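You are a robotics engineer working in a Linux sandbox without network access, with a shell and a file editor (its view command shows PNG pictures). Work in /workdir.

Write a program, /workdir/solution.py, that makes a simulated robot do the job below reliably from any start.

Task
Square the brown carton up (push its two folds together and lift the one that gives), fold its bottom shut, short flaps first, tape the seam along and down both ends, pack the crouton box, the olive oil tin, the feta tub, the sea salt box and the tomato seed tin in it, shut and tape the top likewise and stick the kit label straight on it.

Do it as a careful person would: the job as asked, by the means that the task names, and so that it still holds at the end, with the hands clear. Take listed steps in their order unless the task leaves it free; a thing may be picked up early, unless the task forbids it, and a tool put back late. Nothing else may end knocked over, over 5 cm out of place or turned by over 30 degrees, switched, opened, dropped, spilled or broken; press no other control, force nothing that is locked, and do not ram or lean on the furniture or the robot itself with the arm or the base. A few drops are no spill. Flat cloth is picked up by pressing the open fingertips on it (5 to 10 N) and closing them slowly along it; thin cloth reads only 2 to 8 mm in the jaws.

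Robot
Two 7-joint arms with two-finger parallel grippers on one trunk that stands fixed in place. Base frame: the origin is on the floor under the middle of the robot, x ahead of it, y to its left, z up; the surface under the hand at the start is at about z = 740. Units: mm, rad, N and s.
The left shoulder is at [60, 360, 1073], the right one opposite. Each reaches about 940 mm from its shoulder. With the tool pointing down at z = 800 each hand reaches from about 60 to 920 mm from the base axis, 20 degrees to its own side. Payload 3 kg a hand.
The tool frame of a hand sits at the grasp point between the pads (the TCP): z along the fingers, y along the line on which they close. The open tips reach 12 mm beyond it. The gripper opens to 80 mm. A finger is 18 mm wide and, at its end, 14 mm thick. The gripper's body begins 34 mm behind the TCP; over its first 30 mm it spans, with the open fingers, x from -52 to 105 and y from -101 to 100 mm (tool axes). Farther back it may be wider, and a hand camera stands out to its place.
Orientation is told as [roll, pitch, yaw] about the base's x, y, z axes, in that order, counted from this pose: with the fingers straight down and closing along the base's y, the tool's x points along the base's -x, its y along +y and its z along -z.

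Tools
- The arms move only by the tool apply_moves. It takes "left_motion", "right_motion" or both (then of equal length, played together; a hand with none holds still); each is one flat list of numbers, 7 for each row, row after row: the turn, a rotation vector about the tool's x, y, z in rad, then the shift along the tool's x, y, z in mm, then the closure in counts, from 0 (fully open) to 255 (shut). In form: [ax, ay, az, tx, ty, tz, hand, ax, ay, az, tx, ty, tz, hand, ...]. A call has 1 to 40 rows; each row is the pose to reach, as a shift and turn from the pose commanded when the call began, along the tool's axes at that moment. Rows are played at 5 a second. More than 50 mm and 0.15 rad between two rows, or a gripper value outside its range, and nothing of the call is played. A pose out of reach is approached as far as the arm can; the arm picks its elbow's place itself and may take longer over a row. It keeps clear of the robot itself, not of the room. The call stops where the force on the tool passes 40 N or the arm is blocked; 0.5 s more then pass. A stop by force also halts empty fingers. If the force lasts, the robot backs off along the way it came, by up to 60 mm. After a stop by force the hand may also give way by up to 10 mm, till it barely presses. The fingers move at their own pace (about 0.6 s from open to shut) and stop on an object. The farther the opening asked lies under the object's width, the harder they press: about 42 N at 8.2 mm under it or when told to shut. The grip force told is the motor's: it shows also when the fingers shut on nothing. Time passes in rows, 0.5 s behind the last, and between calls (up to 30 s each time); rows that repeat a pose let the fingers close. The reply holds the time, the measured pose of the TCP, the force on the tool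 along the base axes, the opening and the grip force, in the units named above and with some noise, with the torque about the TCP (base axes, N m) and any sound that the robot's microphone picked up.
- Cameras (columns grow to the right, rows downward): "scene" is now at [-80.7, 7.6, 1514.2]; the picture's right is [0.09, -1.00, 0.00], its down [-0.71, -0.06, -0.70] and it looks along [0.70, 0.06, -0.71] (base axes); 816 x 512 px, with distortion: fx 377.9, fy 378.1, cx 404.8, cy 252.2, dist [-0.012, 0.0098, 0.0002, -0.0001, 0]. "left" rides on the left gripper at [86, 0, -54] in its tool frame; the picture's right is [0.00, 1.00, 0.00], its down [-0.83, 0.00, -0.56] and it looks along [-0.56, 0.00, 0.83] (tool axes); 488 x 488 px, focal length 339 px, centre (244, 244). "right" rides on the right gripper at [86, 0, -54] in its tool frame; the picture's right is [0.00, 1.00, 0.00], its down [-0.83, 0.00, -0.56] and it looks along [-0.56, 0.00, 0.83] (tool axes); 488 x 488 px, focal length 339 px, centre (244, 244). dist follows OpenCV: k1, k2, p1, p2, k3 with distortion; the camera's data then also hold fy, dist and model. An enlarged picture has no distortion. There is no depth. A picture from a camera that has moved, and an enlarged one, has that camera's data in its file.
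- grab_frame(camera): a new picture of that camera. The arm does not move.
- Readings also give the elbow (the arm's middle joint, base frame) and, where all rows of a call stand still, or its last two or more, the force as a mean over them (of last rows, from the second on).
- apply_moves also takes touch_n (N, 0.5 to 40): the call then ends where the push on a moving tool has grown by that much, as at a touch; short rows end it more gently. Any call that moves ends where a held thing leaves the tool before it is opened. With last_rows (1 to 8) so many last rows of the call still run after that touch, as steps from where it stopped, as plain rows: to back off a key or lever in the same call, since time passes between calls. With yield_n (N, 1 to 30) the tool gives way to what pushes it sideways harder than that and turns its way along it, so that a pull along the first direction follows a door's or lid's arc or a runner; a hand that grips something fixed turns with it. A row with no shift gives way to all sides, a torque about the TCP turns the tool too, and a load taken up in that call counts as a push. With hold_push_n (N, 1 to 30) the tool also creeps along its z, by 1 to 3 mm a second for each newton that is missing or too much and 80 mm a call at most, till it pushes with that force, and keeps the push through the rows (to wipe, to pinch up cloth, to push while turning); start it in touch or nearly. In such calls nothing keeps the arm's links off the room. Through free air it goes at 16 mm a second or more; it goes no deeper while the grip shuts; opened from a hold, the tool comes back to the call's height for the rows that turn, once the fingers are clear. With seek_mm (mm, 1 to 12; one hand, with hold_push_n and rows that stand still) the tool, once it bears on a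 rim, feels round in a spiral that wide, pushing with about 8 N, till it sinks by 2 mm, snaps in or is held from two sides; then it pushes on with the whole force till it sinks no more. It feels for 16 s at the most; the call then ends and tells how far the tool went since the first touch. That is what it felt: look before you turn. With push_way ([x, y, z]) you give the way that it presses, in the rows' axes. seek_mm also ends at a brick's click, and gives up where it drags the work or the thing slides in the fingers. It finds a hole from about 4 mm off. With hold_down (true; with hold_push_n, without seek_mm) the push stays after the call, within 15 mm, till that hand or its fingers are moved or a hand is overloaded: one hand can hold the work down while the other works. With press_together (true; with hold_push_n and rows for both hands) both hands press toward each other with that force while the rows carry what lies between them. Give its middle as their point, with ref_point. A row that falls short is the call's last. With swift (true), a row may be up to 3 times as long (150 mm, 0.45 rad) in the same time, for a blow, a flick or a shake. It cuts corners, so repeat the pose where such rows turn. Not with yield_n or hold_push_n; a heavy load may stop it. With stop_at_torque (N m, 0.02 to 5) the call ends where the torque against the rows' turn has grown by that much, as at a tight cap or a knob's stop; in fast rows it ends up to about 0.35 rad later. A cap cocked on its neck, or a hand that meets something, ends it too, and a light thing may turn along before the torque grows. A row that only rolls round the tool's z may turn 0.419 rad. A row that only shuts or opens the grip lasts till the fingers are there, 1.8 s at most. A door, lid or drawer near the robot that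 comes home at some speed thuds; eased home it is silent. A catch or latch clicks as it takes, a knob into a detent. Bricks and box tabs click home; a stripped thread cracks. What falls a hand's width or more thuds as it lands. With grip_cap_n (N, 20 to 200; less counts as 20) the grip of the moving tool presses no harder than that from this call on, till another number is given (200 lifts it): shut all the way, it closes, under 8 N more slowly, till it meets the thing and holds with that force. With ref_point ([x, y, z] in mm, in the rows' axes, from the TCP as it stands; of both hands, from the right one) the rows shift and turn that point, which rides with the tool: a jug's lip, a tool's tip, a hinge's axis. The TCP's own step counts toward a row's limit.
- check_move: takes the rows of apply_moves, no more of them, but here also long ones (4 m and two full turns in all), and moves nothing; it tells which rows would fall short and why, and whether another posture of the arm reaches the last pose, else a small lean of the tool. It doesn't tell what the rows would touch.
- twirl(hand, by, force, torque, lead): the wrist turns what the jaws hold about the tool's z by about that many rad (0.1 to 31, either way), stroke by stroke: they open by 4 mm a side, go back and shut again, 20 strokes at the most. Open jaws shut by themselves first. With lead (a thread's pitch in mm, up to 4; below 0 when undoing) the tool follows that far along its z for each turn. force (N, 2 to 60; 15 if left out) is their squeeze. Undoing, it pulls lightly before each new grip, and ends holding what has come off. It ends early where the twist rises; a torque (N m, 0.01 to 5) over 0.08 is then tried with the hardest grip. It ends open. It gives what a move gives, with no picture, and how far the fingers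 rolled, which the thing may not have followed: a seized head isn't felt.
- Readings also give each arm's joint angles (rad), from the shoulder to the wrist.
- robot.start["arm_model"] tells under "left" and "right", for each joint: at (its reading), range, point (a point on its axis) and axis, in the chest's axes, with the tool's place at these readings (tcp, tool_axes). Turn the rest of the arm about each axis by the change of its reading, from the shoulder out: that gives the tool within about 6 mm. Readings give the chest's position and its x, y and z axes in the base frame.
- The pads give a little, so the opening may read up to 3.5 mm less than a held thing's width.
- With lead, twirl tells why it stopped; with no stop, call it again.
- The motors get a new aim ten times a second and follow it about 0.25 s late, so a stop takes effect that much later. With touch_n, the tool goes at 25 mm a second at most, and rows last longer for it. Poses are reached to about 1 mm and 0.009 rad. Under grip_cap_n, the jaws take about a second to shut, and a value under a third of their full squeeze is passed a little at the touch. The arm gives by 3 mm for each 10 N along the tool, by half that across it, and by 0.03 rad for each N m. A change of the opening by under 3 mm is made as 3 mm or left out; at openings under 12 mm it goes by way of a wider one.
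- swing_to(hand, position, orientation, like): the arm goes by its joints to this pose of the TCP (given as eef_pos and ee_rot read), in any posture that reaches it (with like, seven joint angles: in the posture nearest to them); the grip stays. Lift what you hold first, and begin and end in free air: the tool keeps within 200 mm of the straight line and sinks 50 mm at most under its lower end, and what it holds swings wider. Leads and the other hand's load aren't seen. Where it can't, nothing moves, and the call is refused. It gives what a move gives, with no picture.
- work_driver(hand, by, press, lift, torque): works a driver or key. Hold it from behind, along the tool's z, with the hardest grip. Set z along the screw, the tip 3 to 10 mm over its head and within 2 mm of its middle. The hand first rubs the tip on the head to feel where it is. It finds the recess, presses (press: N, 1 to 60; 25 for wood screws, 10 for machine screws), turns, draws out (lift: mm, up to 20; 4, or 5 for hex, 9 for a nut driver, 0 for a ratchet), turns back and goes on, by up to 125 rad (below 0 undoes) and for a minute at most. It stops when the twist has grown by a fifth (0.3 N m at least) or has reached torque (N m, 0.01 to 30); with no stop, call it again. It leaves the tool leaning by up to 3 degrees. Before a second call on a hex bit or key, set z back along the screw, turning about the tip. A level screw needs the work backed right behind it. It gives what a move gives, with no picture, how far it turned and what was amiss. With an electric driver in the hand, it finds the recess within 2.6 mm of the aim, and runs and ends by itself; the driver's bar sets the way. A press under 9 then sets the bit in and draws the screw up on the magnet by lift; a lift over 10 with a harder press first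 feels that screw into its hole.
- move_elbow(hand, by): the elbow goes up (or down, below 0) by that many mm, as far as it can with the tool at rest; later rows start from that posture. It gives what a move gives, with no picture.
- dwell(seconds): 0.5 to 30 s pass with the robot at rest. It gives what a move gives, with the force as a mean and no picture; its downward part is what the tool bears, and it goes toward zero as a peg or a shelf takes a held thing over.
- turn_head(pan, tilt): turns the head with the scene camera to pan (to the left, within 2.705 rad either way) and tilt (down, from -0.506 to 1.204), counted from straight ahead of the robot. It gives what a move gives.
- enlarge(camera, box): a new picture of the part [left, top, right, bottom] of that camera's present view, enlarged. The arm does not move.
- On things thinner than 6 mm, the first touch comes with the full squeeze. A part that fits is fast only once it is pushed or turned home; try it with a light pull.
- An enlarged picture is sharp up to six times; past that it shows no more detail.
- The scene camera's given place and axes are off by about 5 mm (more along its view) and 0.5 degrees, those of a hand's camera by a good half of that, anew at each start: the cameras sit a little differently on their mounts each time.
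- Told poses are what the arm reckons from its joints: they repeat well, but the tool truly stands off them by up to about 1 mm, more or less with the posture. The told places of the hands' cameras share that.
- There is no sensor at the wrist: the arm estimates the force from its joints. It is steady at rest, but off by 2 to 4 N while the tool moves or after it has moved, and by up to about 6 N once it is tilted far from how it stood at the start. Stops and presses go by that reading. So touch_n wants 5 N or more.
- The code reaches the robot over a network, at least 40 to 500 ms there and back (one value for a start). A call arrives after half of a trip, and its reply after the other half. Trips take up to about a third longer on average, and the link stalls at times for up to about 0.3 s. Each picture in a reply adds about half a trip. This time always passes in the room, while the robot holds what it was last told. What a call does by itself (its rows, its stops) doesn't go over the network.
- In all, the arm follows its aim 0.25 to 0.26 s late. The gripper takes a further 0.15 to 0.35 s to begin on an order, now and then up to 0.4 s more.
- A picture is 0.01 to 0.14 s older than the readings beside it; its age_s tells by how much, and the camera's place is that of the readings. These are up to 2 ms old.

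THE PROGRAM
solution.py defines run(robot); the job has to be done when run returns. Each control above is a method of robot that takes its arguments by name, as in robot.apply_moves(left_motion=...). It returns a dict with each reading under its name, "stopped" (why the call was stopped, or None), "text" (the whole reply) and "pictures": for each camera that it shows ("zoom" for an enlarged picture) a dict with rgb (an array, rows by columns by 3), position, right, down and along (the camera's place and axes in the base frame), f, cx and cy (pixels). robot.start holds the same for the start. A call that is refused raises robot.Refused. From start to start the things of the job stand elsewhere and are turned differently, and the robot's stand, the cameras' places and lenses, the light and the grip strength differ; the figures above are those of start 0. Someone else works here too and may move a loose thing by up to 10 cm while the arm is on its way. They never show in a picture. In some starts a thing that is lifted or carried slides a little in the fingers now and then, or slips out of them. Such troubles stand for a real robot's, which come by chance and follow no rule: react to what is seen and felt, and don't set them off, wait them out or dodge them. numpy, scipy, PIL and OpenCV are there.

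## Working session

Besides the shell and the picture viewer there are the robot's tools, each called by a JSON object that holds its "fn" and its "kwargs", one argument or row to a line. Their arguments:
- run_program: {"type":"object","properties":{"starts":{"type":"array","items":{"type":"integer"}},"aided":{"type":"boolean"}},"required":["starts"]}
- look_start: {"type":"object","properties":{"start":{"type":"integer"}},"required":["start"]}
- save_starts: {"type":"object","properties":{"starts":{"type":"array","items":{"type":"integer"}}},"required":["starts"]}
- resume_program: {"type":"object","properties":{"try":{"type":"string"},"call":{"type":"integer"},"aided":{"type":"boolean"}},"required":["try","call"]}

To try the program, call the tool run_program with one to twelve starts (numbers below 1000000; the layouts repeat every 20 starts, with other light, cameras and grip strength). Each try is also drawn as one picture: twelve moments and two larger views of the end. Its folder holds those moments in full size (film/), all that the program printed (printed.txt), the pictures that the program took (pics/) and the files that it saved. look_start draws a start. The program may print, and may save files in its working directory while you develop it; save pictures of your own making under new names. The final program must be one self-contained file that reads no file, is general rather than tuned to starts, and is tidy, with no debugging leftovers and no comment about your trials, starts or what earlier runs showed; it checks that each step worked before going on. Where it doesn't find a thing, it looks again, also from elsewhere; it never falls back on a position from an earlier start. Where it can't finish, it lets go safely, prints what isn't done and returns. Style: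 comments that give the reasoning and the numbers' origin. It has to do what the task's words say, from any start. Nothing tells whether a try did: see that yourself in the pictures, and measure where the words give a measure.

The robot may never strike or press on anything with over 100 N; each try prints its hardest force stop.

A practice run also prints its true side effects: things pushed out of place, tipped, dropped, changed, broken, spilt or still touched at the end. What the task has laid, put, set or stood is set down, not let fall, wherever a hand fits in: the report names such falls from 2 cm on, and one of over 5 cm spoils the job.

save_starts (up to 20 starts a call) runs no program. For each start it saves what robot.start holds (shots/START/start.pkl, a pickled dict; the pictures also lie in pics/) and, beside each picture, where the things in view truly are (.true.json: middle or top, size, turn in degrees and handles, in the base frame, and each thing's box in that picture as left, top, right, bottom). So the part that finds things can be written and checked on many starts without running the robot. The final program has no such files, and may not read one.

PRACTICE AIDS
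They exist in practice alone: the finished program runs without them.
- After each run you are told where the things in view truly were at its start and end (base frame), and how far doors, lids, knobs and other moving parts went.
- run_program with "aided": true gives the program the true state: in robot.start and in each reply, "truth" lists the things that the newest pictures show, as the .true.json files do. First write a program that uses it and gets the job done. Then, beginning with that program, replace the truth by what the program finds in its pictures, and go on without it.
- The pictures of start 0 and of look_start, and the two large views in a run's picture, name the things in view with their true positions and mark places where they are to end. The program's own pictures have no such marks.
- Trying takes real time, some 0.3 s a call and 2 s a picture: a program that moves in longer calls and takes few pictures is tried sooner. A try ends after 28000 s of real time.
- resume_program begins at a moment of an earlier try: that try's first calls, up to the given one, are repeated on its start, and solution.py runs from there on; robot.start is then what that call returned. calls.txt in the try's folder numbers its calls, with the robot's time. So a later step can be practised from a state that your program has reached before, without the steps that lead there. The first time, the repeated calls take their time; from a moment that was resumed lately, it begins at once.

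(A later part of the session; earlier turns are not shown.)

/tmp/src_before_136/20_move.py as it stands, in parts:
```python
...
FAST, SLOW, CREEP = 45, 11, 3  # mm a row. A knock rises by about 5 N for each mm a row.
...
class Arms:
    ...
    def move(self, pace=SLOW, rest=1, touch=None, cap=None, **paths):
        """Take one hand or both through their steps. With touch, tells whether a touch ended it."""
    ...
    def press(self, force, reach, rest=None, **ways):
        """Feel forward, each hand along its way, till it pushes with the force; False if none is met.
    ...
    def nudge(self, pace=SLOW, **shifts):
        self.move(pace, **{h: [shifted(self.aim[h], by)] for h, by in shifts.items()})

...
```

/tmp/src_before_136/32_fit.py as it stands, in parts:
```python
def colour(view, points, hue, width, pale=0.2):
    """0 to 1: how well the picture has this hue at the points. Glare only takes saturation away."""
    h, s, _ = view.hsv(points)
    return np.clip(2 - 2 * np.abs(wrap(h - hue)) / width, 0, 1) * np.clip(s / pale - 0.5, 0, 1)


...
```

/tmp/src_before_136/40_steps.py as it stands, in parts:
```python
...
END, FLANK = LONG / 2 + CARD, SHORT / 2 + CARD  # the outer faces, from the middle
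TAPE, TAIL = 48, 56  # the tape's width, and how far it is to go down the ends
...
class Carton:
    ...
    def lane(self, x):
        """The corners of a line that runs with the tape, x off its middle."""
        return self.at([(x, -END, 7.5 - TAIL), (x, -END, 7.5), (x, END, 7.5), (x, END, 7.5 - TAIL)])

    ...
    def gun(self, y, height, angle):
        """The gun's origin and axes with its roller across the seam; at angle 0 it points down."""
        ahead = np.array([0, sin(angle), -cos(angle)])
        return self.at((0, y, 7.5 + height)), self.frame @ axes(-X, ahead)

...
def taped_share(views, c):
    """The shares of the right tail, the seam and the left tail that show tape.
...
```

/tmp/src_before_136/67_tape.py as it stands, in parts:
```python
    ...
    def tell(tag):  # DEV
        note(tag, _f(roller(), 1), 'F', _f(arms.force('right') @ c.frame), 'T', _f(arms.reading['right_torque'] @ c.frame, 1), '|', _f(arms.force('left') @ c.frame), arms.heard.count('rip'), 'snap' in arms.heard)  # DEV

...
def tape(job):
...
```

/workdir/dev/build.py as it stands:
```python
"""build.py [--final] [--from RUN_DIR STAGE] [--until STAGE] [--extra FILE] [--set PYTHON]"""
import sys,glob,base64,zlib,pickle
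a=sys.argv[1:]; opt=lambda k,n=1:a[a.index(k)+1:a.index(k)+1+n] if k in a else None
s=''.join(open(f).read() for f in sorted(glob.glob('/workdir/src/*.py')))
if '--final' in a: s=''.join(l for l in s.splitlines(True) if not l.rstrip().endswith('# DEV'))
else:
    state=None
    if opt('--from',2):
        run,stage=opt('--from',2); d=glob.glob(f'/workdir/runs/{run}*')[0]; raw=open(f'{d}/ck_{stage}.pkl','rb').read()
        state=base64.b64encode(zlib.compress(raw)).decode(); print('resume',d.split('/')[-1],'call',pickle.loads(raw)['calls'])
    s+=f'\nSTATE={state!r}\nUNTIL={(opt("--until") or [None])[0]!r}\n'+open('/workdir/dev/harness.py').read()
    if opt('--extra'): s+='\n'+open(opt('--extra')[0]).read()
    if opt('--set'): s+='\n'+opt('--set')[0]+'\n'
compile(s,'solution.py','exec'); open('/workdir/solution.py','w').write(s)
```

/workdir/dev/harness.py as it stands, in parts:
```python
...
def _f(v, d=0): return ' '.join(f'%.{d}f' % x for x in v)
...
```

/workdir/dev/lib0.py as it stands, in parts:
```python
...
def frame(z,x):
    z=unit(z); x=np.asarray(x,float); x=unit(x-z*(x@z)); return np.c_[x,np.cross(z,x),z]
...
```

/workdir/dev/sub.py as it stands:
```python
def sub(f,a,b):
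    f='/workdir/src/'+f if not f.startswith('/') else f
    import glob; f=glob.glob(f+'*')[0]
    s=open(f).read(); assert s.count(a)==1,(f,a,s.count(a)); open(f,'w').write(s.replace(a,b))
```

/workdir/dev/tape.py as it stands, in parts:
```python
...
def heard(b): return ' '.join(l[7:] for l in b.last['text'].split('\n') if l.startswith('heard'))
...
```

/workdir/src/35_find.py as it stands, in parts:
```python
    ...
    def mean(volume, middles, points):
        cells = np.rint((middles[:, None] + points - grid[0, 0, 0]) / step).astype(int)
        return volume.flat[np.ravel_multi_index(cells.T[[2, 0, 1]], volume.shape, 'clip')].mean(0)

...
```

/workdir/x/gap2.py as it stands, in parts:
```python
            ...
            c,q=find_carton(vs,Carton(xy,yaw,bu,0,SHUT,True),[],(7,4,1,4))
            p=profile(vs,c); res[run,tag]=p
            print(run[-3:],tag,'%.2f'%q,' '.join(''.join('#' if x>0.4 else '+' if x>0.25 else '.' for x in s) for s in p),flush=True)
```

```bash
cd /workdir && cat > /tmp/e.py <<'EOF'
from sub import sub
sub('40_','''def taped_share(views, c):
    """The shares of the right tail, the seam and the left tail that show tape.

    Tape takes the blue out of the card's colour. Where it glares, another picture shows that.
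    """''','''def bare_length(views, c):
    """How many mm of the seam and the two tails show no tape. Within 10 mm of a corner, the pictures cannot tell.

    Tape takes the blue out of the card's colour. Where it glares, another picture shows that.
    """''')
sub('40_','''    shares = []
    for leg, normal in enumerate(np.array([-Y, Z, Y]) @ c.frame.T):
        lines = np.array([np.linspace(*c.lane(x)[leg:leg + 2], 14)[1:-1] for x in (-38, -14, 14, 38)])
''','''    bare, pitch = 0, 5
    for leg, (normal, length) in enumerate(zip(np.array([-Y, Z, Y]) @ c.frame.T, (TAIL, 2 * END, TAIL))):
        lines = np.array([np.linspace(*c.lane(x)[leg:leg + 2], round(length / pitch) + 1)[2:-2]
                          for x in (-38, -14, 14, 38)])
''')
sub('40_','''        shares.append(np.mean(step > 0.25))
    return np.array(shares)
''','''        bare += pitch * np.sum(step < 0.25)  # the step from card to tape is about 0.6
    return bare
''')
sub('67_','''_f(taped_share(job.views, c), 2)''','''bare_length(job.views, c)''')
sub('67_','''taped_share(job.views, c).min() > 0.7:''','''bare_length(job.views, c) < 10:''')
sub('67_','''    arms.move(6, right=corner + [gun(-105, 9.5, 5)])
    tell('corner')  # DEV
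    arms.press(7, 6, free, right=-Z)
''','''    arms.heard = ''
    arms.move(6, right=corner + [gun(-105, 9.5, 5)])
    tell('corner')  # DEV
    arms.press(9, 6, free, right=-Z)
    for _ in range(3):  # the tape rips once on the way up, and again when it sticks on top
        if arms.heard.count('rip') < 2:
            arms.nudge(CREEP, right=-Z)
''')
EOF
./py /tmp/e.py && grep -rn taped_share src dev/*.py | head; sed -i 's/p=profile(vs,c); res\[run,tag\]=p/print(run[-3:],tag,bare_length(vs,c),end="; ",flush=True); continue/' x/gap2.py && (./py x/gap2.py runs/100_start* runs/104_start* > /tmp/g1.txt &  ./py x/gap2.py runs/113_start* runs/121_start* > /tmp/g2.txt; wait); cat /tmp/g1.txt /tmp/g2.txt; cat src/90_run.py; grep -n "GOODS = " -A8 src/*.py
```

```text
100 bot 0; 100 top 0; 101 bot 0; 101 top 0; 102 bot 0; 102 top 0; 103 bot 0; 103 top 0; 104 bot 0; 104 top 0; 105 bot 0; 105 top 0; 106 bot 0; 106 top 0; 107 bot 0; 107 top 0; 108 bot 0; 108 top 0; 109 bot 0; 109 top 0; 110 bot 0; 110 top 0; 111 bot 305; 112 bot 310; 113 bot 0; 113 top 0; 114 bot 0; 114 top 0; 115 bot 0; 115 top 0; 116 bot 0; 116 top 0; 117 bot 0; 117 top 0; 118 bot 0; 118 top 0; 119 bot 0; 119 top 0; 120 bot 0; 120 top 0; 121 bot 0; 121 top 0; 122 bot 0; 122 top 0; 123 bot 0; 123 top 0; 124 bot 0; 124 top 310; 125 bot 0; 125 top 0; 126 bot 0; 126 top 0; 127 bot 0; 127 top 0; 128 bot 275; 129 bot 0; 129 top 0; 200 bot 0; 200 top 0; 201 bot 0; 201 top 35; 202 bot 0; 202 top 0; 203 bot 0; 203 top 0; 204 bot 0; 204 top 0; 205 bot 0; 205 top 0; 206 bot 0; 206 top 0; 207 bot 0; 207 top 0; 208 bot 0; 208 top 0; 209 bot 0; 209 top 310; 

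# ---------------------------------------------------------------------------------------------
# The whole job

STAGES = (
    (survey, 'finding the things'),
    (square_up, 'opening the carton'),
    (stand_square, 'squaring it up'),
    (shut, 'folding the bottom'),
    (tape, 'taping the bottom'),
    (turn_upright, 'turning it upright'),
    (stand_square, 'standing it where it is packed'),
    (pack, 'packing'),
    (shut, 'folding the top'),
    (tape, 'taping the top'),
    (stick_label, 'sticking on the label'),
)


def give_up(job):
    """Set down what the hands hold, and take them out of the work."""
    job.withdraw('')
    for hand, name in list(job.held.items()):
        if name == 'tape gun':
            put_gun_back(job)
        elif name in GOODS:
            set_aside(job, name)
        else:
            job.let_go(hand, 40)
    job.stand_by(*HANDS)


def run(robot):
    job = Job(robot)
    for i, (stage, _) in enumerate(STAGES):
        try:
            job.attempt(stage)
        except Exception as why:  # whatever has gone wrong, the hands must not be left in the work
            print(f'Not done ({why}):', ', '.join(words for _, words in STAGES[i:]))
            with contextlib.suppress(Unfinished):
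                job.attempt(give_up)
            return
    print('The carton is packed, taped and labelled.')
src/35_find.py:17:GOODS = {
src/35_find.py-18-    'crouton box': ((100, 54, 40), orange),
src/35_find.py-19-    'olive oil tin': ((90, 50, 32), hued(95, 36, 0.2)),
src/35_find.py-20-    'feta tub': ((70, 52, 36), whiteness),
src/35_find.py-21-    'sea salt box': ((70, 46, 32), hued(211, 30, 0.2)),
src/35_find.py-22-    'tomato seed tin': ((60, 42, 22), hued(3, 18, 0.13)),
src/35_find.py-23-}
src/35_find.py-24-WHOLE_TABLE = (220, 900, -760, 760)
src/35_find.py-25-
```

```bash
cd /workdir && cat > solution.py <<'EOF'
def run(robot):
    s = robot.start
    print(s['right_eef_pos'], s['right_ft_force'], [l for l in s['text'].split('\n') if l.startswith('heard')])
    import numpy as np
    from scipy.spatial.transform import Rotation
    R = Rotation.from_euler('xyz', s['right_ee_rot']).as_matrix() @ np.diag([-1., 1, -1])
    d = R.T @ np.array([0, 0, -1.0])
    for i in range(3):
        r = robot.apply_moves(right_motion=[0, 0, 0, *map(float, d), 255] * 2)
        print(r['right_eef_pos'], r['right_ft_force'], [l for l in r['text'].split('\n') if l.startswith('heard')])
EOF
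```

```text
(no output)
```

{"fn": "resume_program", "kwargs": {
  "try": "121_start201",
  "call": 559
}}

```text
start 201: the program ran to its end; ended at 875 s after 3 calls; force stops 0; side effects: kit carton back top is still touched; kit carton front top is still touched; kit gun is still touched; picture: runs/123_start201/film.png
truly, at the start (base frame, mm): brown carton middle [510.0, 135.0, 742.0], turned -79.0 degrees; crouton box middle [338.0, 300.0, 760.0], turned -90.0 degrees; brown carton inside top [467.0, 126.0, 828.0], turned -79.0 degrees; olive oil tin middle [407.0, 422.0, 756.0], turned 167.0 degrees; feta tub middle [436.0, 326.0, 758.0], turned 173.0 degrees; sea salt box middle [518.0, 467.0, 756.0], turned 128.0 degrees; tomato seed tin middle [408.0, -481.0, 751.0], turned 133.0 degrees; kit label middle [631.0, 371.0, 815.0], turned -110.0 degrees; brown carton back bottom flap middle [451.0, -50.0, 752.0], turned to 0.0 degrees (shut 90.0, open 0.0); brown carton back wall middle [543.0, -32.0, 752.0], turned to 178.0 degrees (shut 90.0, open 0.0); brown carton front bottom flap middle [418.0, 117.0, 742.0], turned to 0.0 degrees (shut 90.0, open 0.0); folded green t-shirt middle [466.0, 685.0, 771.0], turned -89.0 degrees; brown carton left bottom flap middle [415.0, 152.0, 749.0], turned to 0.0 degrees (shut 90.0, open 0.0); label feeder middle [655.0, 362.0, 777.0], turned -110.0 degrees; green tape gun middle [466.0, -285.0, 769.0], turned 5.0 degrees; brown carton back top flap middle [635.0, -14.0, 752.0], turned to 0.0 degrees (shut 90.0, open 0.0)
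truly, at the end (base frame, mm): brown carton middle [652.0, 15.0, 792.0], turned -69.0 degrees; crouton box middle [566.0, 78.0, 767.0], turned 22.0 degrees; olive oil tin middle [629.0, -93.0, 763.0], turned 22.0 degrees; feta tub middle [597.0, -7.0, 761.0], turned -158.0 degrees; sea salt box middle [597.0, -7.0, 795.0], turned -159.0 degrees; kit label middle [631.0, 371.0, 815.0], turned -110.0 degrees; brown carton left top flap middle [543.0, 57.0, 839.0], turned to 90.0 degrees (shut 90.0, open 0.0); green tape gun middle [632.0, -172.0, 992.0], turned 112.0 degrees; brown carton left wall middle [527.0, 98.0, 792.0], turned to 89.9 degrees (shut 90.0, open 0.0); brown carton front top flap middle [612.0, 0.0, 843.0], turned to 90.3 degrees (shut 90.0, open 0.0); brown carton back top flap middle [530.0, -32.0, 843.0], turned to 90.3 degrees (shut 90.0, open 0.0); brown carton left bottom flap middle [543.0, 57.0, 745.0], turned to 89.7 degrees (shut 90.0, open 0.0); brown carton back wall middle [490.0, -47.0, 792.0], turned to 90.1 degrees (shut 90.0, open 0.0); brown carton front bottom flap middle [612.0, 0.0, 742.0], turned to 90.0 degrees (shut 90.0, open 0.0); brown carton right top flap middle [599.0, -89.0, 839.0], turned to 90.0 degrees (shut 90.0, open 0.0); leaflet middle [805.0, 39.0, 873.0], turned -84.0 degrees
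truly, parts that move: brown carton back bottom flap turns from 90 (shut) to 0 (open) degrees: 0 at the start, -0.5 to 90.3 on the way, 90 at the end; brown carton back wall turns from 90 (shut) to 0 (open) degrees: 178 at the start, 45 to 178 on the way, 90.1 at the end; brown carton front bottom flap turns from 90 (shut) to 0 (open) degrees: 0 at the start, -0.4 to 90.3 on the way, 90 at the end; brown carton left bottom flap turns from 90 (shut) to 0 (open) degrees: 0 at the start, 0 to 101.6 on the way, 89.7 at the end; brown carton back top flap turns from 90 (shut) to 0 (open) degrees: 0 at the start, -0.4 to 90.3 on the way, 90.3 at the end; brown carton left wall turns from 90 (shut) to 0 (open) degrees: 2 at the start, 2 to 135 on the way, 89.9 at the end; brown carton left top flap turns from 90 (shut) to 0 (open) degrees: 0 at the start, 0 to 98.6 on the way, 90 at the end; brown carton front top flap turns from 90 (shut) to 0 (open) degrees: 0 at the start, -1.3 to 90.3 on the way, 90.3 at the end
[623.0, -160.3, 1027.1] [-4.6, 1.8, -6.9] []
[623.0, -160.3, 1026.8] [-4.6, 1.6, -5.5] []
[622.8, -160.3, 1026.5] [-4.1, 1.3, -0.4] ['heard: rip']
[622.8, -160.4, 1026.3] [-4.1, 1.1, 1.1] []
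```

```bash
cd /workdir && ./py - <<'EOF'
from sub import sub
sub('67_','for _ in range(3):  # the tape rips once','for _ in range(4):  # the tape rips once')
EOF
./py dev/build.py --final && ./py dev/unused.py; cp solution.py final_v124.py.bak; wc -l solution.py
```

```text
unused []
filled 375 {'o'}
undefined set()
twice []
2972 solution.py
```

{"fn": "run_program", "kwargs": {
  "starts": [210,211,212,213,214,215,216,217,218,219]
}}

```text
start 210: the program ran to its end; ended at 1467 s after 778 calls; force stops 0; side effects: none; picture: runs/124_start210/film.png
truly, at the start (base frame, mm): brown carton middle [741.0, -155.0, 742.0], turned -90.0 degrees; crouton box middle [746.0, 221.0, 760.0], turned -165.0 degrees; brown carton inside top [696.0, -155.0, 828.0], turned -90.0 degrees; olive oil tin middle [519.0, 145.0, 756.0], turned -6.0 degrees; feta tub middle [544.0, -26.0, 758.0], turned -50.0 degrees; sea salt box middle [631.0, 261.0, 756.0], turned 43.0 degrees; tomato seed tin middle [497.0, -310.0, 751.0], turned 132.0 degrees; kit label middle [774.0, 77.0, 815.0], turned -104.0 degrees; folded green t-shirt middle [616.0, 435.0, 771.0], turned -89.0 degrees; brown carton back bottom flap middle [648.0, -325.0, 752.0], turned to 0.0 degrees (shut 90.0, open 0.0); folded green t-shirt middle [619.0, 439.0, 750.0], turned -91.0 degrees; brown carton right bottom flap middle [652.0, -360.0, 745.0], turned to -0.0 degrees (shut 90.0, open 0.0); label feeder middle [799.0, 70.0, 777.0], turned -104.0 degrees; brown carton back wall middle [742.0, -325.0, 752.0], turned to 178.0 degrees (shut 90.0, open 0.0); brown carton front bottom flap middle [647.0, -155.0, 742.0], turned to 0.0 degrees (shut 90.0, open 0.0); green tape gun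 middle [712.0, -498.0, 769.0], turned -21.0 degrees
truly, at the end (base frame, mm): brown carton middle [669.0, -37.0, 792.0], turned -64.0 degrees; kit label middle [556.0, -97.0, 845.0], turned -153.0 degrees; folded green t-shirt middle [617.0, 436.0, 771.0], turned -89.0 degrees; folded green t-shirt middle [619.0, 439.0, 750.0], turned -91.0 degrees
truly, parts that move: brown carton back bottom flap turns from 90 (shut) to 0 (open) degrees: 0 at the start, -0.6 to 90.3 on the way, 90 at the end; brown carton right bottom flap turns from 90 (shut) to 0 (open) degrees: -0 at the start, -0.1 to 101.1 on the way, 89.7 at the end; brown carton back wall turns from 90 (shut) to 0 (open) degrees: 178 at the start, 45 to 178 on the way, 90.1 at the end; brown carton front bottom flap turns from 90 (shut) to 0 (open) degrees: 0 at the start, -0.2 to 90.3 on the way, 90 at the end; brown carton left bottom flap turns from 90 (shut) to 0 (open) degrees: 0 at the start, 0 to 99.3 on the way, 89.7 at the end; brown carton left wall turns from 90 (shut) to 0 (open) degrees: 2 at the start, 2 to 135 on the way, 89.9 at the end; brown carton left top flap turns from 90 (shut) to 0 (open) degrees: 0 at the start, 0 to 99.6 on the way, 89.8 at the end; brown carton front top flap turns from 90 (shut) to 0 (open) degrees: 0 at the start, -0.6 to 90.3 on the way, 90.1 at the end
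The carton is packed, taped and labelled.

start 211: the program ran to its end; ended at 1542 s after 821 calls; force stops 0; side effects: none; picture: runs/124_start211/film.png
truly, at the start (base frame, mm): brown carton middle [419.0, 105.0, 742.0], turned -90.0 degrees; crouton box middle [413.0, 291.0, 760.0], turned 168.0 degrees; brown carton inside top [374.0, 105.0, 828.0], turned -90.0 degrees; olive oil tin middle [321.0, 483.0, 756.0], turned -131.0 degrees; feta tub middle [496.0, 473.0, 758.0], turned -54.0 degrees; sea salt box middle [609.0, 171.0, 756.0], turned 27.0 degrees; tomato seed tin middle [381.0, -463.0, 751.0], turned 57.0 degrees; kit label middle [554.0, 350.0, 815.0], turned -90.0 degrees; leaflet middle [793.0, -10.0, 873.0], turned -90.0 degrees; label feeder middle [580.0, 350.0, 777.0], turned -90.0 degrees; brown carton back top flap middle [513.0, -65.0, 752.0], turned to 0.0 degrees (shut 90.0, open 0.0); brown carton left wall middle [419.0, 140.0, 749.0], turned to 2.0 degrees (shut 90.0, open 0.0); brown carton left bottom flap middle [329.0, 140.0, 749.0], turned to 0.0 degrees (shut 90.0, open 0.0); brown carton front top flap middle [513.0, 105.0, 742.0], turned to 0.0 degrees (shut 90.0, open 0.0); brown carton left top flap middle [509.0, 140.0, 749.0], turned to 0.0 degrees (shut 90.0, open 0.0); brown carton front bottom flap middle [325.0, 105.0, 742.0], turned to 0.0 degrees (shut 90.0, open 0.0)
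truly, at the end (base frame, mm): brown carton middle [606.0, 9.0, 792.0], turned -64.0 degrees; kit label middle [494.0, -53.0, 845.0], turned -154.0 degrees; planter pot middle [419.0, -595.0, 769.0], turned -90.0 degrees; chive seedling middle [544.0, -608.0, 794.0], turned -90.0 degrees; folded green t-shirt middle [416.0, 685.0, 771.0], turned -89.0 degrees; planter pot middle [419.0, -681.0, 769.0], turned -90.0 degrees; basil seedling middle [544.0, -680.0, 791.0], turned -90.0 degrees; folded green t-shirt middle [419.0, 689.0, 750.0], turned -91.0 degrees; planter pot middle [419.0, -767.0, 769.0], turned -90.0 degrees; purple basil seedling middle [544.0, -752.0, 791.0], turned -90.0 degrees; seedling holder middle [544.0, -680.0, 754.0], turned -90.0 degrees; green tape gun middle [450.0, -307.0, 769.0], turned 2.0 degrees; label feeder middle [580.0, 350.0, 777.0], turned -90.0 degrees
truly, parts that move: brown carton back top flap turns from 90 (shut) to 0 (open) degrees: 0 at the start, 0 to 90.3 on the way, 90.1 at the end; brown carton left wall turns from 90 (shut) to 0 (open) degrees: 2 at the start, 2 to 135 on the way, 89.9 at the end; brown carton left bottom flap turns from 90 (shut) to 0 (open) degrees: 0 at the start, -0.1 to 103 on the way, 89.7 at the end; brown carton front top flap turns from 90 (shut) to 0 (open) degrees: 0 at the start, -2.6 to 90.3 on the way, 90.1 at the end; brown carton left top flap turns from 90 (shut) to 0 (open) degrees: 0 at the start, 0 to 98.6 on the way, 89.8 at the end; brown carton front bottom flap turns from 90 (shut) to 0 (open) degrees: 0 at the start, 0 to 90.3 on the way, 90 at the end; brown carton right wall turns from 90 (shut) to 0 (open) degrees: 2 at the start, 2 to 135 on the way, 89.9 at the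 end; brown carton right top flap turns from 90 (shut) to 0 (open) degrees: -0 at the start, -0 to 100.5 on the way, 89.8 at the end
The carton is packed, taped and labelled.

start 212: the program ran to its end; ended at 1438 s after 805 calls; force stops 0; side effects: none; picture: runs/124_start212/film.png
truly, at the start (base frame, mm): brown carton middle [619.0, 55.0, 742.0], turned -90.0 degrees; crouton box middle [534.0, 260.0, 760.0], turned 0.0 degrees; brown carton inside top [574.0, 55.0, 828.0], turned -90.0 degrees; olive oil tin middle [655.0, 313.0, 756.0], turned -93.0 degrees; feta tub middle [575.0, 447.0, 758.0], turned -165.0 degrees; sea salt box middle [730.0, 203.0, 756.0], turned -1.0 degrees; tomato seed tin middle [470.0, -521.0, 751.0], turned 21.0 degrees; kit label middle [754.0, 300.0, 815.0], turned -90.0 degrees; brown carton back wall middle [619.0, -115.0, 752.0], turned to 178.0 degrees (shut 90.0, open 0.0); brown carton back bottom flap middle [525.0, -115.0, 752.0], turned to 0.0 degrees (shut 90.0, open 0.0); brown carton back top flap middle [713.0, -115.0, 752.0], turned to 0.0 degrees (shut 90.0, open 0.0); brown carton right bottom flap middle [529.0, -150.0, 745.0], turned to -0.0 degrees (shut 90.0, open 0.0); green tape gun middle [648.0, -356.0, 769.0], turned 2.0 degrees; brown carton front bottom flap middle [525.0, 55.0, 742.0], turned to 0.0 degrees (shut 90.0, open 0.0); brown carton front top flap middle [713.0, 55.0, 742.0], turned to 0.0 degrees (shut 90.0, open 0.0); brown carton left wall middle [619.0, 90.0, 749.0], turned to 2.0 degrees (shut 90.0, open 0.0)
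truly, at the end (base frame, mm): brown carton middle [663.0, -48.0, 792.0], turned -59.0 degrees; kit label middle [556.0, -118.0, 845.0], turned -148.0 degrees; folded green t-shirt middle [616.0, 635.0, 771.0], turned -89.0 degrees; planter pot middle [619.0, -645.0, 769.0], turned -90.0 degrees; folded green t-shirt middle [619.0, 640.0, 750.0], turned -91.0 degrees
truly, parts that move: brown carton back wall turns from 90 (shut) to 0 (open) degrees: 178 at the start, 45 to 178 on the way, 90 at the end; brown carton back bottom flap turns from 90 (shut) to 0 (open) degrees: 0 at the start, 0 to 90.3 on the way, 90 at the end; brown carton back top flap turns from 90 (shut) to 0 (open) degrees: 0 at the start, 0 to 90.3 on the way, 90.1 at the end; brown carton right bottom flap turns from 90 (shut) to 0 (open) degrees: -0 at the start, -0.2 to 100.7 on the way, 89.7 at the end; brown carton front bottom flap turns from 90 (shut) to 0 (open) degrees: 0 at the start, -0.3 to 90.3 on the way, 90 at the end; brown carton front top flap turns from 90 (shut) to 0 (open) degrees: 0 at the start, -1.3 to 90.3 on the way, 90.1 at the end; brown carton left wall turns from 90 (shut) to 0 (open) degrees: 2 at the start, 2 to 135 on the way, 90 at the end; brown carton left bottom flap turns from 90 (shut) to 0 (open) degrees: 0 at the start, -0.3 to 103.3 on the way, 89.7 at the end
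The carton is packed, taped and labelled.

start 213: the program ran to its end; ended at 1211 s after 725 calls; force stops 0; side effects: none; picture: runs/124_start213/film.png
truly, at the start (base frame, mm): crouton box middle [374.0, 187.0, 760.0], turned 36.0 degrees; brown carton inside top [424.0, 5.0, 828.0], turned -90.0 degrees; olive oil tin middle [361.0, 344.0, 756.0], turned -58.0 degrees; feta tub middle [463.0, 369.0, 758.0], turned -172.0 degrees; sea salt box middle [513.0, 194.0, 756.0], turned 99.0 degrees; tomato seed tin middle [400.0, -553.0, 751.0], turned 172.0 degrees; kit label middle [604.0, 250.0, 815.0], turned -90.0 degrees; brown carton back top flap middle [563.0, -165.0, 752.0], turned to 0.0 degrees (shut 90.0, open 0.0); brown carton back wall middle [469.0, -165.0, 752.0], turned to 178.0 degrees (shut 90.0, open 0.0); brown carton front top flap middle [563.0, 5.0, 742.0], turned to 0.0 degrees (shut 90.0, open 0.0); brown carton left top flap middle [559.0, 40.0, 749.0], turned to 0.0 degrees (shut 90.0, open 0.0); brown carton left wall middle [469.0, 40.0, 749.0], turned to 2.0 degrees (shut 90.0, open 0.0); label feeder middle [630.0, 250.0, 777.0], turned -90.0 degrees; brown carton back bottom flap middle [375.0, -165.0, 752.0], turned to 0.0 degrees (shut 90.0, open 0.0); brown carton front bottom flap middle [375.0, 5.0, 742.0], turned to 0.0 degrees (shut 90.0, open 0.0); brown carton left bottom flap middle [379.0, 40.0, 749.0], turned to 0.0 degrees (shut 90.0, open 0.0)
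truly, at the end (base frame, mm): brown carton middle [625.0, -92.0, 792.0], turned -63.0 degrees; kit label middle [516.0, -156.0, 845.0], turned -153.0 degrees; folded green t-shirt middle [466.0, 585.0, 771.0], turned -89.0 degrees; folded green t-shirt middle [469.0, 590.0, 750.0], turned -91.0 degrees; planter pot middle [469.0, -695.0, 769.0], turned -90.0 degrees; green tape gun middle [500.0, -407.0, 769.0], turned 1.0 degrees; chive seedling middle [594.0, -708.0, 794.0], turned -90.0 degrees; planter pot middle [469.0, -781.0, 769.0], turned -90.0 degrees; basil seedling middle [594.0, -780.0, 791.0], turned -90.0 degrees
truly, parts that move: brown carton back top flap turns from 90 (shut) to 0 (open) degrees: 0 at the start, -0.1 to 90.3 on the way, 90.1 at the end; brown carton back wall turns from 90 (shut) to 0 (open) degrees: 178 at the start, 45 to 178 on the way, 89.8 at the end; brown carton front top flap turns from 90 (shut) to 0 (open) degrees: 0 at the start, -1.9 to 90.3 on the way, 90.1 at the end; brown carton left top flap turns from 90 (shut) to 0 (open) degrees: 0 at the start, 0 to 98.9 on the way, 89.9 at the end; brown carton left wall turns from 90 (shut) to 0 (open) degrees: 2 at the start, 2 to 135 on the way, 90.2 at the end; brown carton back bottom flap turns from 90 (shut) to 0 (open) degrees: 0 at the start, -0.6 to 90.3 on the way, 90 at the end; brown carton front bottom flap turns from 90 (shut) to 0 (open) degrees: 0 at the start, -0.1 to 90.3 on the way, 90 at the end; brown carton left bottom flap turns from 90 (shut) to 0 (open) degrees: 0 at the start, -0.2 to 100.3 on the way, 89.7 at the end
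The carton is packed, taped and labelled.

start 214: the program ran to its end; ended at 789 s after 457 calls; force stops 0; side effects: none; picture: runs/124_start214/film.png
truly, at the start (base frame, mm): brown carton middle [434.0, 60.0, 742.0], turned -88.0 degrees; crouton box middle [441.0, 299.0, 760.0], turned -103.0 degrees; brown carton inside top [389.0, 59.0, 828.0], turned -88.0 degrees; olive oil tin middle [365.0, 485.0, 756.0], turned 16.0 degrees; feta tub middle [673.0, 104.0, 758.0], turned -51.0 degrees; sea salt box middle [501.0, 472.0, 756.0], turned 175.0 degrees; tomato seed tin middle [386.0, -515.0, 751.0], turned 0.0 degrees; kit label middle [580.0, 366.0, 815.0], turned -98.0 degrees; label feeder middle [606.0, 363.0, 777.0], turned -98.0 degrees; brown carton back wall middle [441.0, -109.0, 752.0], turned to 178.0 degrees (shut 90.0, open 0.0); brown carton back bottom flap middle [347.0, -113.0, 752.0], turned to 0.0 degrees (shut 90.0, open 0.0); brown carton back top flap middle [535.0, -105.0, 752.0], turned to 0.0 degrees (shut 90.0, open 0.0); brown carton front bottom flap middle [340.0, 56.0, 742.0], turned to 0.0 degrees (shut 90.0, open 0.0); brown carton left wall middle [432.0, 96.0, 749.0], turned to 2.0 degrees (shut 90.0, open 0.0); brown carton left bottom flap middle [343.0, 92.0, 749.0], turned to 0.0 degrees (shut 90.0, open 0.0); brown carton front top flap middle [528.0, 64.0, 742.0], turned to 0.0 degrees (shut 90.0, open 0.0)
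truly, at the end (base frame, mm): brown carton middle [589.0, -23.0, 792.0], turned -65.0 degrees; crouton box middle [497.0, 33.0, 767.0], turned 25.0 degrees; olive oil tin middle [575.0, -130.0, 763.0], turned 26.0 degrees; feta tub middle [537.0, -48.0, 762.0], turned 25.0 degrees; sea salt box middle [512.0, 556.0, 756.0], turned 173.0 degrees; tomato seed tin middle [386.0, -515.0, 751.0], turned 0.0 degrees; kit label middle [580.0, 366.0, 815.0], turned -98.0 degrees; planter pot middle [469.0, -595.0, 769.0], turned -90.0 degrees; folded green t-shirt middle [467.0, 687.0, 771.0], turned -87.0 degrees; planter pot middle [469.0, -681.0, 769.0], turned -90.0 degrees; chive seedling middle [594.0, -608.0, 794.0], turned -90.0 degrees; folded green t-shirt middle [470.0, 691.0, 750.0], turned -90.0 degrees; basil seedling middle [594.0, -680.0, 791.0], turned -90.0 degrees; planter pot middle [469.0, -767.0, 769.0], turned -90.0 degrees; green tape gun middle [493.0, -306.0, 769.0], turned -10.0 degrees; purple basil seedling middle [594.0, -752.0, 791.0], turned -90.0 degrees
truly, parts that move: brown carton back wall turns from 90 (shut) to 0 (open) degrees: 178 at the start, 45 to 178 on the way, 90.1 at the end; brown carton back bottom flap turns from 90 (shut) to 0 (open) degrees: 0 at the start, -0.6 to 90.3 on the way, 90.1 at the end; brown carton back top flap turns from 90 (shut) to 0 (open) degrees: 0 at the start, 0 to 2.7 on the way, 0.6 at the end; brown carton front bottom flap turns from 90 (shut) to 0 (open) degrees: 0 at the start, -0.3 to 90.3 on the way, 90.1 at the end; brown carton left wall turns from 90 (shut) to 0 (open) degrees: 2 at the start, 2 to 135 on the way, 89.9 at the end; brown carton left bottom flap turns from 90 (shut)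 to 0 (open) degrees: 0 at the start, 0 to 98.1 on the way, 89.9 at the end; brown carton front top flap turns from 90 (shut) to 0 (open) degrees: 0 at the start, -1 to 0.6 on the way, 0.3 at the end; brown carton right wall turns from 90 (shut) to 0 (open) degrees: 2 at the start, 2 to 135 on the way, 89.9 at the end
Not done (cannot pick up the sea salt box): packing, folding the top, taping the top, sticking on the label

start 215: the program ran to its end; ended at 1306 s after 739 calls; force stops 0; side effects: none; picture: runs/124_start215/film.png
truly, at the start (base frame, mm): crouton box middle [490.0, 248.0, 760.0], turned -46.0 degrees; brown carton inside top [490.0, 15.0, 828.0], turned -67.0 degrees; olive oil tin middle [479.0, 348.0, 756.0], turned 0.0 degrees; feta tub middle [601.0, 358.0, 758.0], turned -176.0 degrees; sea salt box middle [460.0, 438.0, 756.0], turned -67.0 degrees; tomato seed tin middle [451.0, -468.0, 751.0], turned 76.0 degrees; kit label middle [732.0, 285.0, 815.0], turned -69.0 degrees; brown carton back wall middle [598.0, -123.0, 752.0], turned to 178.0 degrees (shut 90.0, open 0.0); brown carton back top flap middle [684.0, -87.0, 752.0], turned to 0.0 degrees (shut 90.0, open 0.0); brown carton back bottom flap middle [511.0, -160.0, 752.0], turned to 0.0 degrees (shut 90.0, open 0.0); folded green t-shirt middle [566.0, 635.0, 771.0], turned -89.0 degrees; green tape gun middle [651.0, -345.0, 769.0], turned 2.0 degrees; brown carton front top flap middle [618.0, 70.0, 742.0], turned to 0.0 degrees (shut 90.0, open 0.0); brown carton left wall middle [517.0, 65.0, 749.0], turned to 2.0 degrees (shut 90.0, open 0.0); brown carton front bottom flap middle [445.0, -4.0, 742.0], turned to 0.0 degrees (shut 90.0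, open 0.0); brown carton left top flap middle [600.0, 100.0, 749.0], turned to 0.0 degrees (shut 90.0, open 0.0)
truly, at the end (base frame, mm): brown carton middle [667.0, 44.0, 792.0], turned -63.0 degrees; kit label middle [553.0, -22.0, 845.0], turned -153.0 degrees; folded green t-shirt middle [566.0, 635.0, 771.0], turned -89.0 degrees; planter pot middle [569.0, -645.0, 769.0], turned -90.0 degrees; folded green t-shirt middle [569.0, 639.0, 750.0], turned -91.0 degrees; planter pot middle [569.0, -731.0, 769.0], turned -90.0 degrees
truly, parts that move: brown carton back wall turns from 90 (shut) to 0 (open) degrees: 178 at the start, 45 to 178 on the way, 90.1 at the end; brown carton back top flap turns from 90 (shut) to 0 (open) degrees: 0 at the start, 0 to 90.3 on the way, 90.1 at the end; brown carton back bottom flap turns from 90 (shut) to 0 (open) degrees: 0 at the start, -0.3 to 90.3 on the way, 90 at the end; brown carton front top flap turns from 90 (shut) to 0 (open) degrees: 0 at the start, -1.6 to 90.3 on the way, 90.1 at the end; brown carton left wall turns from 90 (shut) to 0 (open) degrees: 2 at the start, 2 to 135 on the way, 89.9 at the end; brown carton front bottom flap turns from 90 (shut) to 0 (open) degrees: 0 at the start, -0.2 to 90.3 on the way, 90 at the end; brown carton left top flap turns from 90 (shut) to 0 (open) degrees: 0 at the start, -0.1 to 102.7 on the way, 89.9 at the end; brown carton right bottom flap turns from 90 (shut) to 0 (open) degrees: -0 at the start, -0 to 99.1 on the way, 89.7 at the end
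The carton is packed, taped and labelled.

start 216: the program ran to its end; ended at 1237 s after 714 calls; force stops 0; side effects: none; picture: runs/124_start216/film.png
truly, at the start (base frame, mm): brown carton middle [604.0, 19.0, 742.0], turned -86.0 degrees; crouton box middle [520.0, 271.0, 760.0], turned 6.0 degrees; brown carton inside top [559.0, 16.0, 828.0], turned -86.0 degrees; olive oil tin middle [401.0, -16.0, 756.0], turned 63.0 degrees; feta tub middle [400.0, 352.0, 758.0], turned -31.0 degrees; sea salt box middle [479.0, 440.0, 756.0], turned 162.0 degrees; tomato seed tin middle [470.0, -491.0, 751.0], turned 132.0 degrees; kit label middle [718.0, 261.0, 815.0], turned -106.0 degrees; label feeder middle [743.0, 254.0, 777.0], turned -106.0 degrees; brown carton back wall middle [616.0, -151.0, 752.0], turned to 178.0 degrees (shut 90.0, open 0.0); brown carton back top flap middle [710.0, -144.0, 752.0], turned to 0.0 degrees (shut 90.0, open 0.0); brown carton back bottom flap middle [522.0, -157.0, 752.0], turned to 0.0 degrees (shut 90.0, open 0.0); leaflet middle [882.0, -53.0, 873.0], turned -93.0 degrees; green tape gun middle [576.0, -362.0, 769.0], turned -1.0 degrees; brown carton left wall middle [602.0, 54.0, 749.0], turned to 2.0 degrees (shut 90.0, open 0.0); brown carton front top flap middle [698.0, 26.0, 742.0], turned to 0.0 degrees (shut 90.0, open 0.0)
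truly, at the end (base frame, mm): brown carton middle [694.0, 38.0, 792.0], turned -69.0 degrees; kit label middle [574.0, -11.0, 845.0], turned -159.0 degrees; folded green t-shirt middle [516.0, 635.0, 771.0], turned -89.0 degrees; planter pot middle [519.0, -645.0, 769.0], turned -90.0 degrees; folded green t-shirt middle [519.0, 640.0, 750.0], turned -91.0 degrees; planter pot middle [519.0, -731.0, 769.0], turned -90.0 degrees; chive seedling middle [644.0, -658.0, 794.0], turned -90.0 degrees; green tape gun middle [577.0, -361.0, 769.0], turned -1.0 degrees; basil seedling middle [644.0, -730.0, 791.0], turned -90.0 degrees
truly, parts that move: brown carton back wall turns from 90 (shut) to 0 (open) degrees: 178 at the start, 45 to 178 on the way, 90 at the end; brown carton back top flap turns from 90 (shut) to 0 (open) degrees: 0 at the start, 0 to 90.3 on the way, 90.1 at the end; brown carton back bottom flap turns from 90 (shut) to 0 (open) degrees: 0 at the start, -0.6 to 90.3 on the way, 90 at the end; brown carton left wall turns from 90 (shut) to 0 (open) degrees: 2 at the start, 2 to 135 on the way, 90 at the end; brown carton front top flap turns from 90 (shut) to 0 (open) degrees: 0 at the start, -1.5 to 90.3 on the way, 90.1 at the end; brown carton right bottom flap turns from 90 (shut) to 0 (open) degrees: -0 at the start, -0.2 to 100.1 on the way, 89.7 at the end; brown carton right wall turns from 90 (shut) to 0 (open) degrees: 2 at the start, 2 to 135 on the way, 90 at the end; brown carton left bottom flap turns from 90 (shut) to 0 (open) degrees: 0 at the start, -0.6 to 97.4 on the way, 89.7 at the end
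The carton is packed, taped and labelled.

start 217: the program ran to its end; ended at 1442 s after 737 calls; force stops 0; side effects: none; picture: runs/124_start217/film.png
truly, at the start (base frame, mm): brown carton middle [500.0, 13.0, 742.0], turned -89.0 degrees; crouton box middle [500.0, 380.0, 760.0], turned 73.0 degrees; brown carton inside top [455.0, 12.0, 828.0], turned -89.0 degrees; olive oil tin middle [652.0, 407.0, 756.0], turned -177.0 degrees; feta tub middle [573.0, 205.0, 758.0], turned 180.0 degrees; sea salt box middle [402.0, 381.0, 756.0], turned -8.0 degrees; tomato seed tin middle [601.0, -519.0, 751.0], turned 91.0 degrees; kit label middle [736.0, 265.0, 815.0], turned -71.0 degrees; brown carton back wall middle [503.0, -157.0, 752.0], turned to 178.0 degrees (shut 90.0, open 0.0); brown carton left wall middle [499.0, 48.0, 749.0], turned to 2.0 degrees (shut 90.0, open 0.0); brown carton front bottom flap middle [406.0, 11.0, 742.0], turned to 0.0 degrees (shut 90.0, open 0.0); brown carton back bottom flap middle [409.0, -159.0, 752.0], turned to 0.0 degrees (shut 90.0, open 0.0); brown carton left bottom flap middle [409.0, 46.0, 749.0], turned to 0.0 degrees (shut 90.0, open 0.0); brown carton front top flap middle [594.0, 14.0, 742.0], turned to 0.0 degrees (shut 90.0, open 0.0); brown carton back top flap middle [596.0, -156.0, 752.0], turned to 0.0 degrees (shut 90.0, open 0.0); brown carton left top flap middle [589.0, 49.0, 749.0], turned to 0.0 degrees (shut 90.0, open 0.0)
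truly, at the end (base frame, mm): brown carton middle [688.0, 5.0, 792.0], turned -64.0 degrees; kit label middle [577.0, -60.0, 845.0], turned -154.0 degrees; folded green t-shirt middle [516.0, 635.0, 771.0], turned -89.0 degrees; planter pot middle [519.0, -645.0, 769.0], turned -90.0 degrees; folded green t-shirt middle [519.0, 640.0, 750.0], turned -91.0 degrees; planter pot middle [519.0, -731.0, 769.0], turned -90.0 degrees; chive seedling middle [644.0, -658.0, 794.0], turned -90.0 degrees; green tape gun middle [530.0, -336.0, 769.0], turned -9.0 degrees; basil seedling middle [644.0, -730.0, 791.0], turned -90.0 degrees
truly, parts that move: brown carton back wall turns from 90 (shut) to 0 (open) degrees: 178 at the start, 45 to 178 on the way, 90.1 at the end; brown carton left wall turns from 90 (shut) to 0 (open) degrees: 2 at the start, 2 to 135 on the way, 89.9 at the end; brown carton front bottom flap turns from 90 (shut) to 0 (open) degrees: 0 at the start, -0.4 to 90.3 on the way, 90 at the end; brown carton back bottom flap turns from 90 (shut) to 0 (open) degrees: 0 at the start, -0.6 to 90.3 on the way, 90 at the end; brown carton left bottom flap turns from 90 (shut) to 0 (open) degrees: 0 at the start, 0 to 99.1 on the way, 89.7 at the end; brown carton front top flap turns from 90 (shut) to 0 (open) degrees: 0 at the start, -0.9 to 90.3 on the way, 90.1 at the end; brown carton back top flap turns from 90 (shut) to 0 (open) degrees: 0 at the start, 0 to 90.3 on the way, 90.1 at the end; brown carton left top flap turns from 90 (shut) to 0 (open) degrees: 0 at the start, 0 to 98.1 on the way, 89.8 at the end
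The carton is packed, taped and labelled.

start 218: the program ran to its end; ended at 1174 s after 751 calls; force stops 0; side effects: none; picture: runs/124_start218/film.png
truly, at the start (base frame, mm): brown carton middle [622.0, 84.0, 742.0], turned -85.0 degrees; crouton box middle [516.0, 283.0, 760.0], turned 151.0 degrees; brown carton inside top [578.0, 81.0, 828.0], turned -85.0 degrees; olive oil tin middle [445.0, 436.0, 756.0], turned -56.0 degrees; feta tub middle [658.0, 319.0, 758.0], turned -27.0 degrees; sea salt box middle [672.0, 451.0, 756.0], turned 35.0 degrees; tomato seed tin middle [573.0, -492.0, 751.0], turned -116.0 degrees; kit label middle [791.0, 322.0, 815.0], turned -106.0 degrees; brown carton back bottom flap middle [543.0, -93.0, 752.0], turned to 0.0 degrees (shut 90.0, open 0.0); brown carton right bottom flap middle [549.0, -127.0, 745.0], turned to -0.0 degrees (shut 90.0, open 0.0); brown carton back wall middle [636.0, -85.0, 752.0], turned to 178.0 degrees (shut 90.0, open 0.0); green tape gun middle [583.0, -273.0, 769.0], turned 3.0 degrees; brown carton back top flap middle [730.0, -77.0, 752.0], turned to 0.0 degrees (shut 90.0, open 0.0); brown carton front bottom flap middle [529.0, 77.0, 742.0], turned to 0.0 degrees (shut 90.0, open 0.0); brown carton left bottom flap middle [530.0, 112.0, 749.0], turned to 0.0 degrees (shut 90.0, open 0.0); brown carton left wall middle [619.0, 119.0, 749.0], turned to 2.0 degrees (shut 90.0, open 0.0)
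truly, at the end (base frame, mm): brown carton middle [667.0, 47.0, 792.0], turned -64.0 degrees; kit label middle [557.0, -22.0, 845.0], turned -154.0 degrees; planter pot middle [569.0, -595.0, 769.0], turned -90.0 degrees; folded green t-shirt middle [566.0, 685.0, 771.0], turned -89.0 degrees; planter pot middle [569.0, -681.0, 769.0], turned -90.0 degrees; folded green t-shirt middle [569.0, 690.0, 750.0], turned -91.0 degrees; planter pot middle [569.0, -767.0, 769.0], turned -90.0 degrees; chive seedling middle [694.0, -608.0, 794.0], turned -90.0 degrees
truly, parts that move: brown carton back bottom flap turns from 90 (shut) to 0 (open) degrees: 0 at the start, 0 to 90.3 on the way, 90 at the end; brown carton right bottom flap turns from 90 (shut) to 0 (open) degrees: -0 at the start, -0.2 to 99.1 on the way, 89.7 at the end; brown carton back wall turns from 90 (shut) to 0 (open) degrees: 178 at the start, 45 to 178 on the way, 90 at the end; brown carton back top flap turns from 90 (shut) to 0 (open) degrees: 0 at the start, -0.1 to 90.3 on the way, 90.1 at the end; brown carton front bottom flap turns from 90 (shut) to 0 (open) degrees: 0 at the start, 0 to 90.3 on the way, 90 at the end; brown carton left bottom flap turns from 90 (shut) to 0 (open) degrees: 0 at the start, 0 to 99.3 on the way, 89.7 at the end; brown carton left wall turns from 90 (shut) to 0 (open) degrees: 2 at the start, 2 to 135 on the way, 90 at the end; brown carton left top flap turns from 90 (shut) to 0 (open) degrees: 0 at the start, 0 to 98.6 on the way, 89.9 at the end
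The carton is packed, taped and labelled.

start 219: the program ran to its end; ended at 1176 s after 717 calls; force stops 0; side effects: none; picture: runs/124_start219/film.png
truly, at the start (base frame, mm): brown carton middle [519.0, 205.0, 742.0], turned -90.0 degrees; crouton box middle [580.0, 583.0, 760.0], turned -88.0 degrees; brown carton inside top [474.0, 205.0, 828.0], turned -90.0 degrees; olive oil tin middle [451.0, 560.0, 756.0], turned -74.0 degrees; feta tub middle [538.0, 455.0, 758.0], turned 91.0 degrees; sea salt box middle [467.0, 450.0, 756.0], turned -105.0 degrees; tomato seed tin middle [442.0, -364.0, 751.0], turned 16.0 degrees; kit label middle [654.0, 450.0, 815.0], turned -90.0 degrees; brown carton back wall middle [519.0, 35.0, 752.0], turned to 178.0 degrees (shut 90.0, open 0.0); brown carton back bottom flap middle [425.0, 35.0, 752.0], turned to 0.0 degrees (shut 90.0, open 0.0); brown carton back top flap middle [613.0, 35.0, 752.0], turned to 0.0 degrees (shut 90.0, open 0.0); brown carton front bottom flap middle [425.0, 205.0, 742.0], turned to 0.0 degrees (shut 90.0, open 0.0); brown carton left wall middle [519.0, 240.0, 749.0], turned to 2.0 degrees (shut 90.0, open 0.0); brown carton left bottom flap middle [429.0, 240.0, 749.0], turned to 0.0 degrees (shut 90.0, open 0.0); brown carton front top flap middle [613.0, 205.0, 742.0], turned to 0.0 degrees (shut 90.0, open 0.0); brown carton left top flap middle [609.0, 240.0, 749.0], turned to 0.0 degrees (shut 90.0, open 0.0)
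truly, at the end (base frame, mm): brown carton middle [645.0, 68.0, 792.0], turned -64.0 degrees; kit label middle [533.0, 7.0, 845.0], turned -154.0 degrees; planter pot middle [519.0, -581.0, 769.0], turned -90.0 degrees; planter pot middle [519.0, -495.0, 769.0], turned -90.0 degrees; planter pot middle [519.0, -667.0, 769.0], turned -90.0 degrees; basil seedling middle [644.0, -580.0, 791.0], turned -90.0 degrees; chive seedling middle [644.0, -508.0, 794.0], turned -90.0 degrees; purple basil seedling middle [644.0, -652.0, 791.0], turned -90.0 degrees; folded green t-shirt middle [516.0, 785.0, 771.0], turned -89.0 degrees; seedling holder middle [644.0, -580.0, 754.0], turned -90.0 degrees
truly, parts that move: brown carton back wall turns from 90 (shut) to 0 (open) degrees: 178 at the start, 45 to 178 on the way, 90.1 at the end; brown carton back bottom flap turns from 90 (shut) to 0 (open) degrees: 0 at the start, 0 to 90.3 on the way, 90 at the end; brown carton back top flap turns from 90 (shut) to 0 (open) degrees: 0 at the start, 0 to 90.3 on the way, 90.1 at the end; brown carton front bottom flap turns from 90 (shut) to 0 (open) degrees: 0 at the start, -0.2 to 90.3 on the way, 90 at the end; brown carton left wall turns from 90 (shut) to 0 (open) degrees: 2 at the start, 2 to 135 on the way, 89.9 at the end; brown carton left bottom flap turns from 90 (shut) to 0 (open) degrees: 0 at the start, 0 to 99.5 on the way, 89.7 at the end; brown carton front top flap turns from 90 (shut) to 0 (open) degrees: 0 at the start, -1.1 to 90.3 on the way, 90.1 at the end; brown carton left top flap turns from 90 (shut) to 0 (open) degrees: 0 at the start, -0.3 to 99.7 on the way, 89.9 at the end
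The carton is packed, taped and labelled.
```

```bash
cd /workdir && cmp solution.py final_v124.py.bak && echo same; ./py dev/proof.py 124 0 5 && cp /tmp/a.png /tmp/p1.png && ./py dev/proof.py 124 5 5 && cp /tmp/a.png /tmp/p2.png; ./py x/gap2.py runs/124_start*
```

```text
same
210 bot 0; 210 top 0; 211 bot 0; 211 top 0; 212 bot 0; 212 top 0; 213 bot 0; 213 top 0; 214 bot 0; 215 bot 0; 215 top 0; 216 bot 0; 216 top 0; 217 bot 0; 217 top 0; 218 bot 0; 218 top 0; 219 bot 0; 219 top 0; 
```

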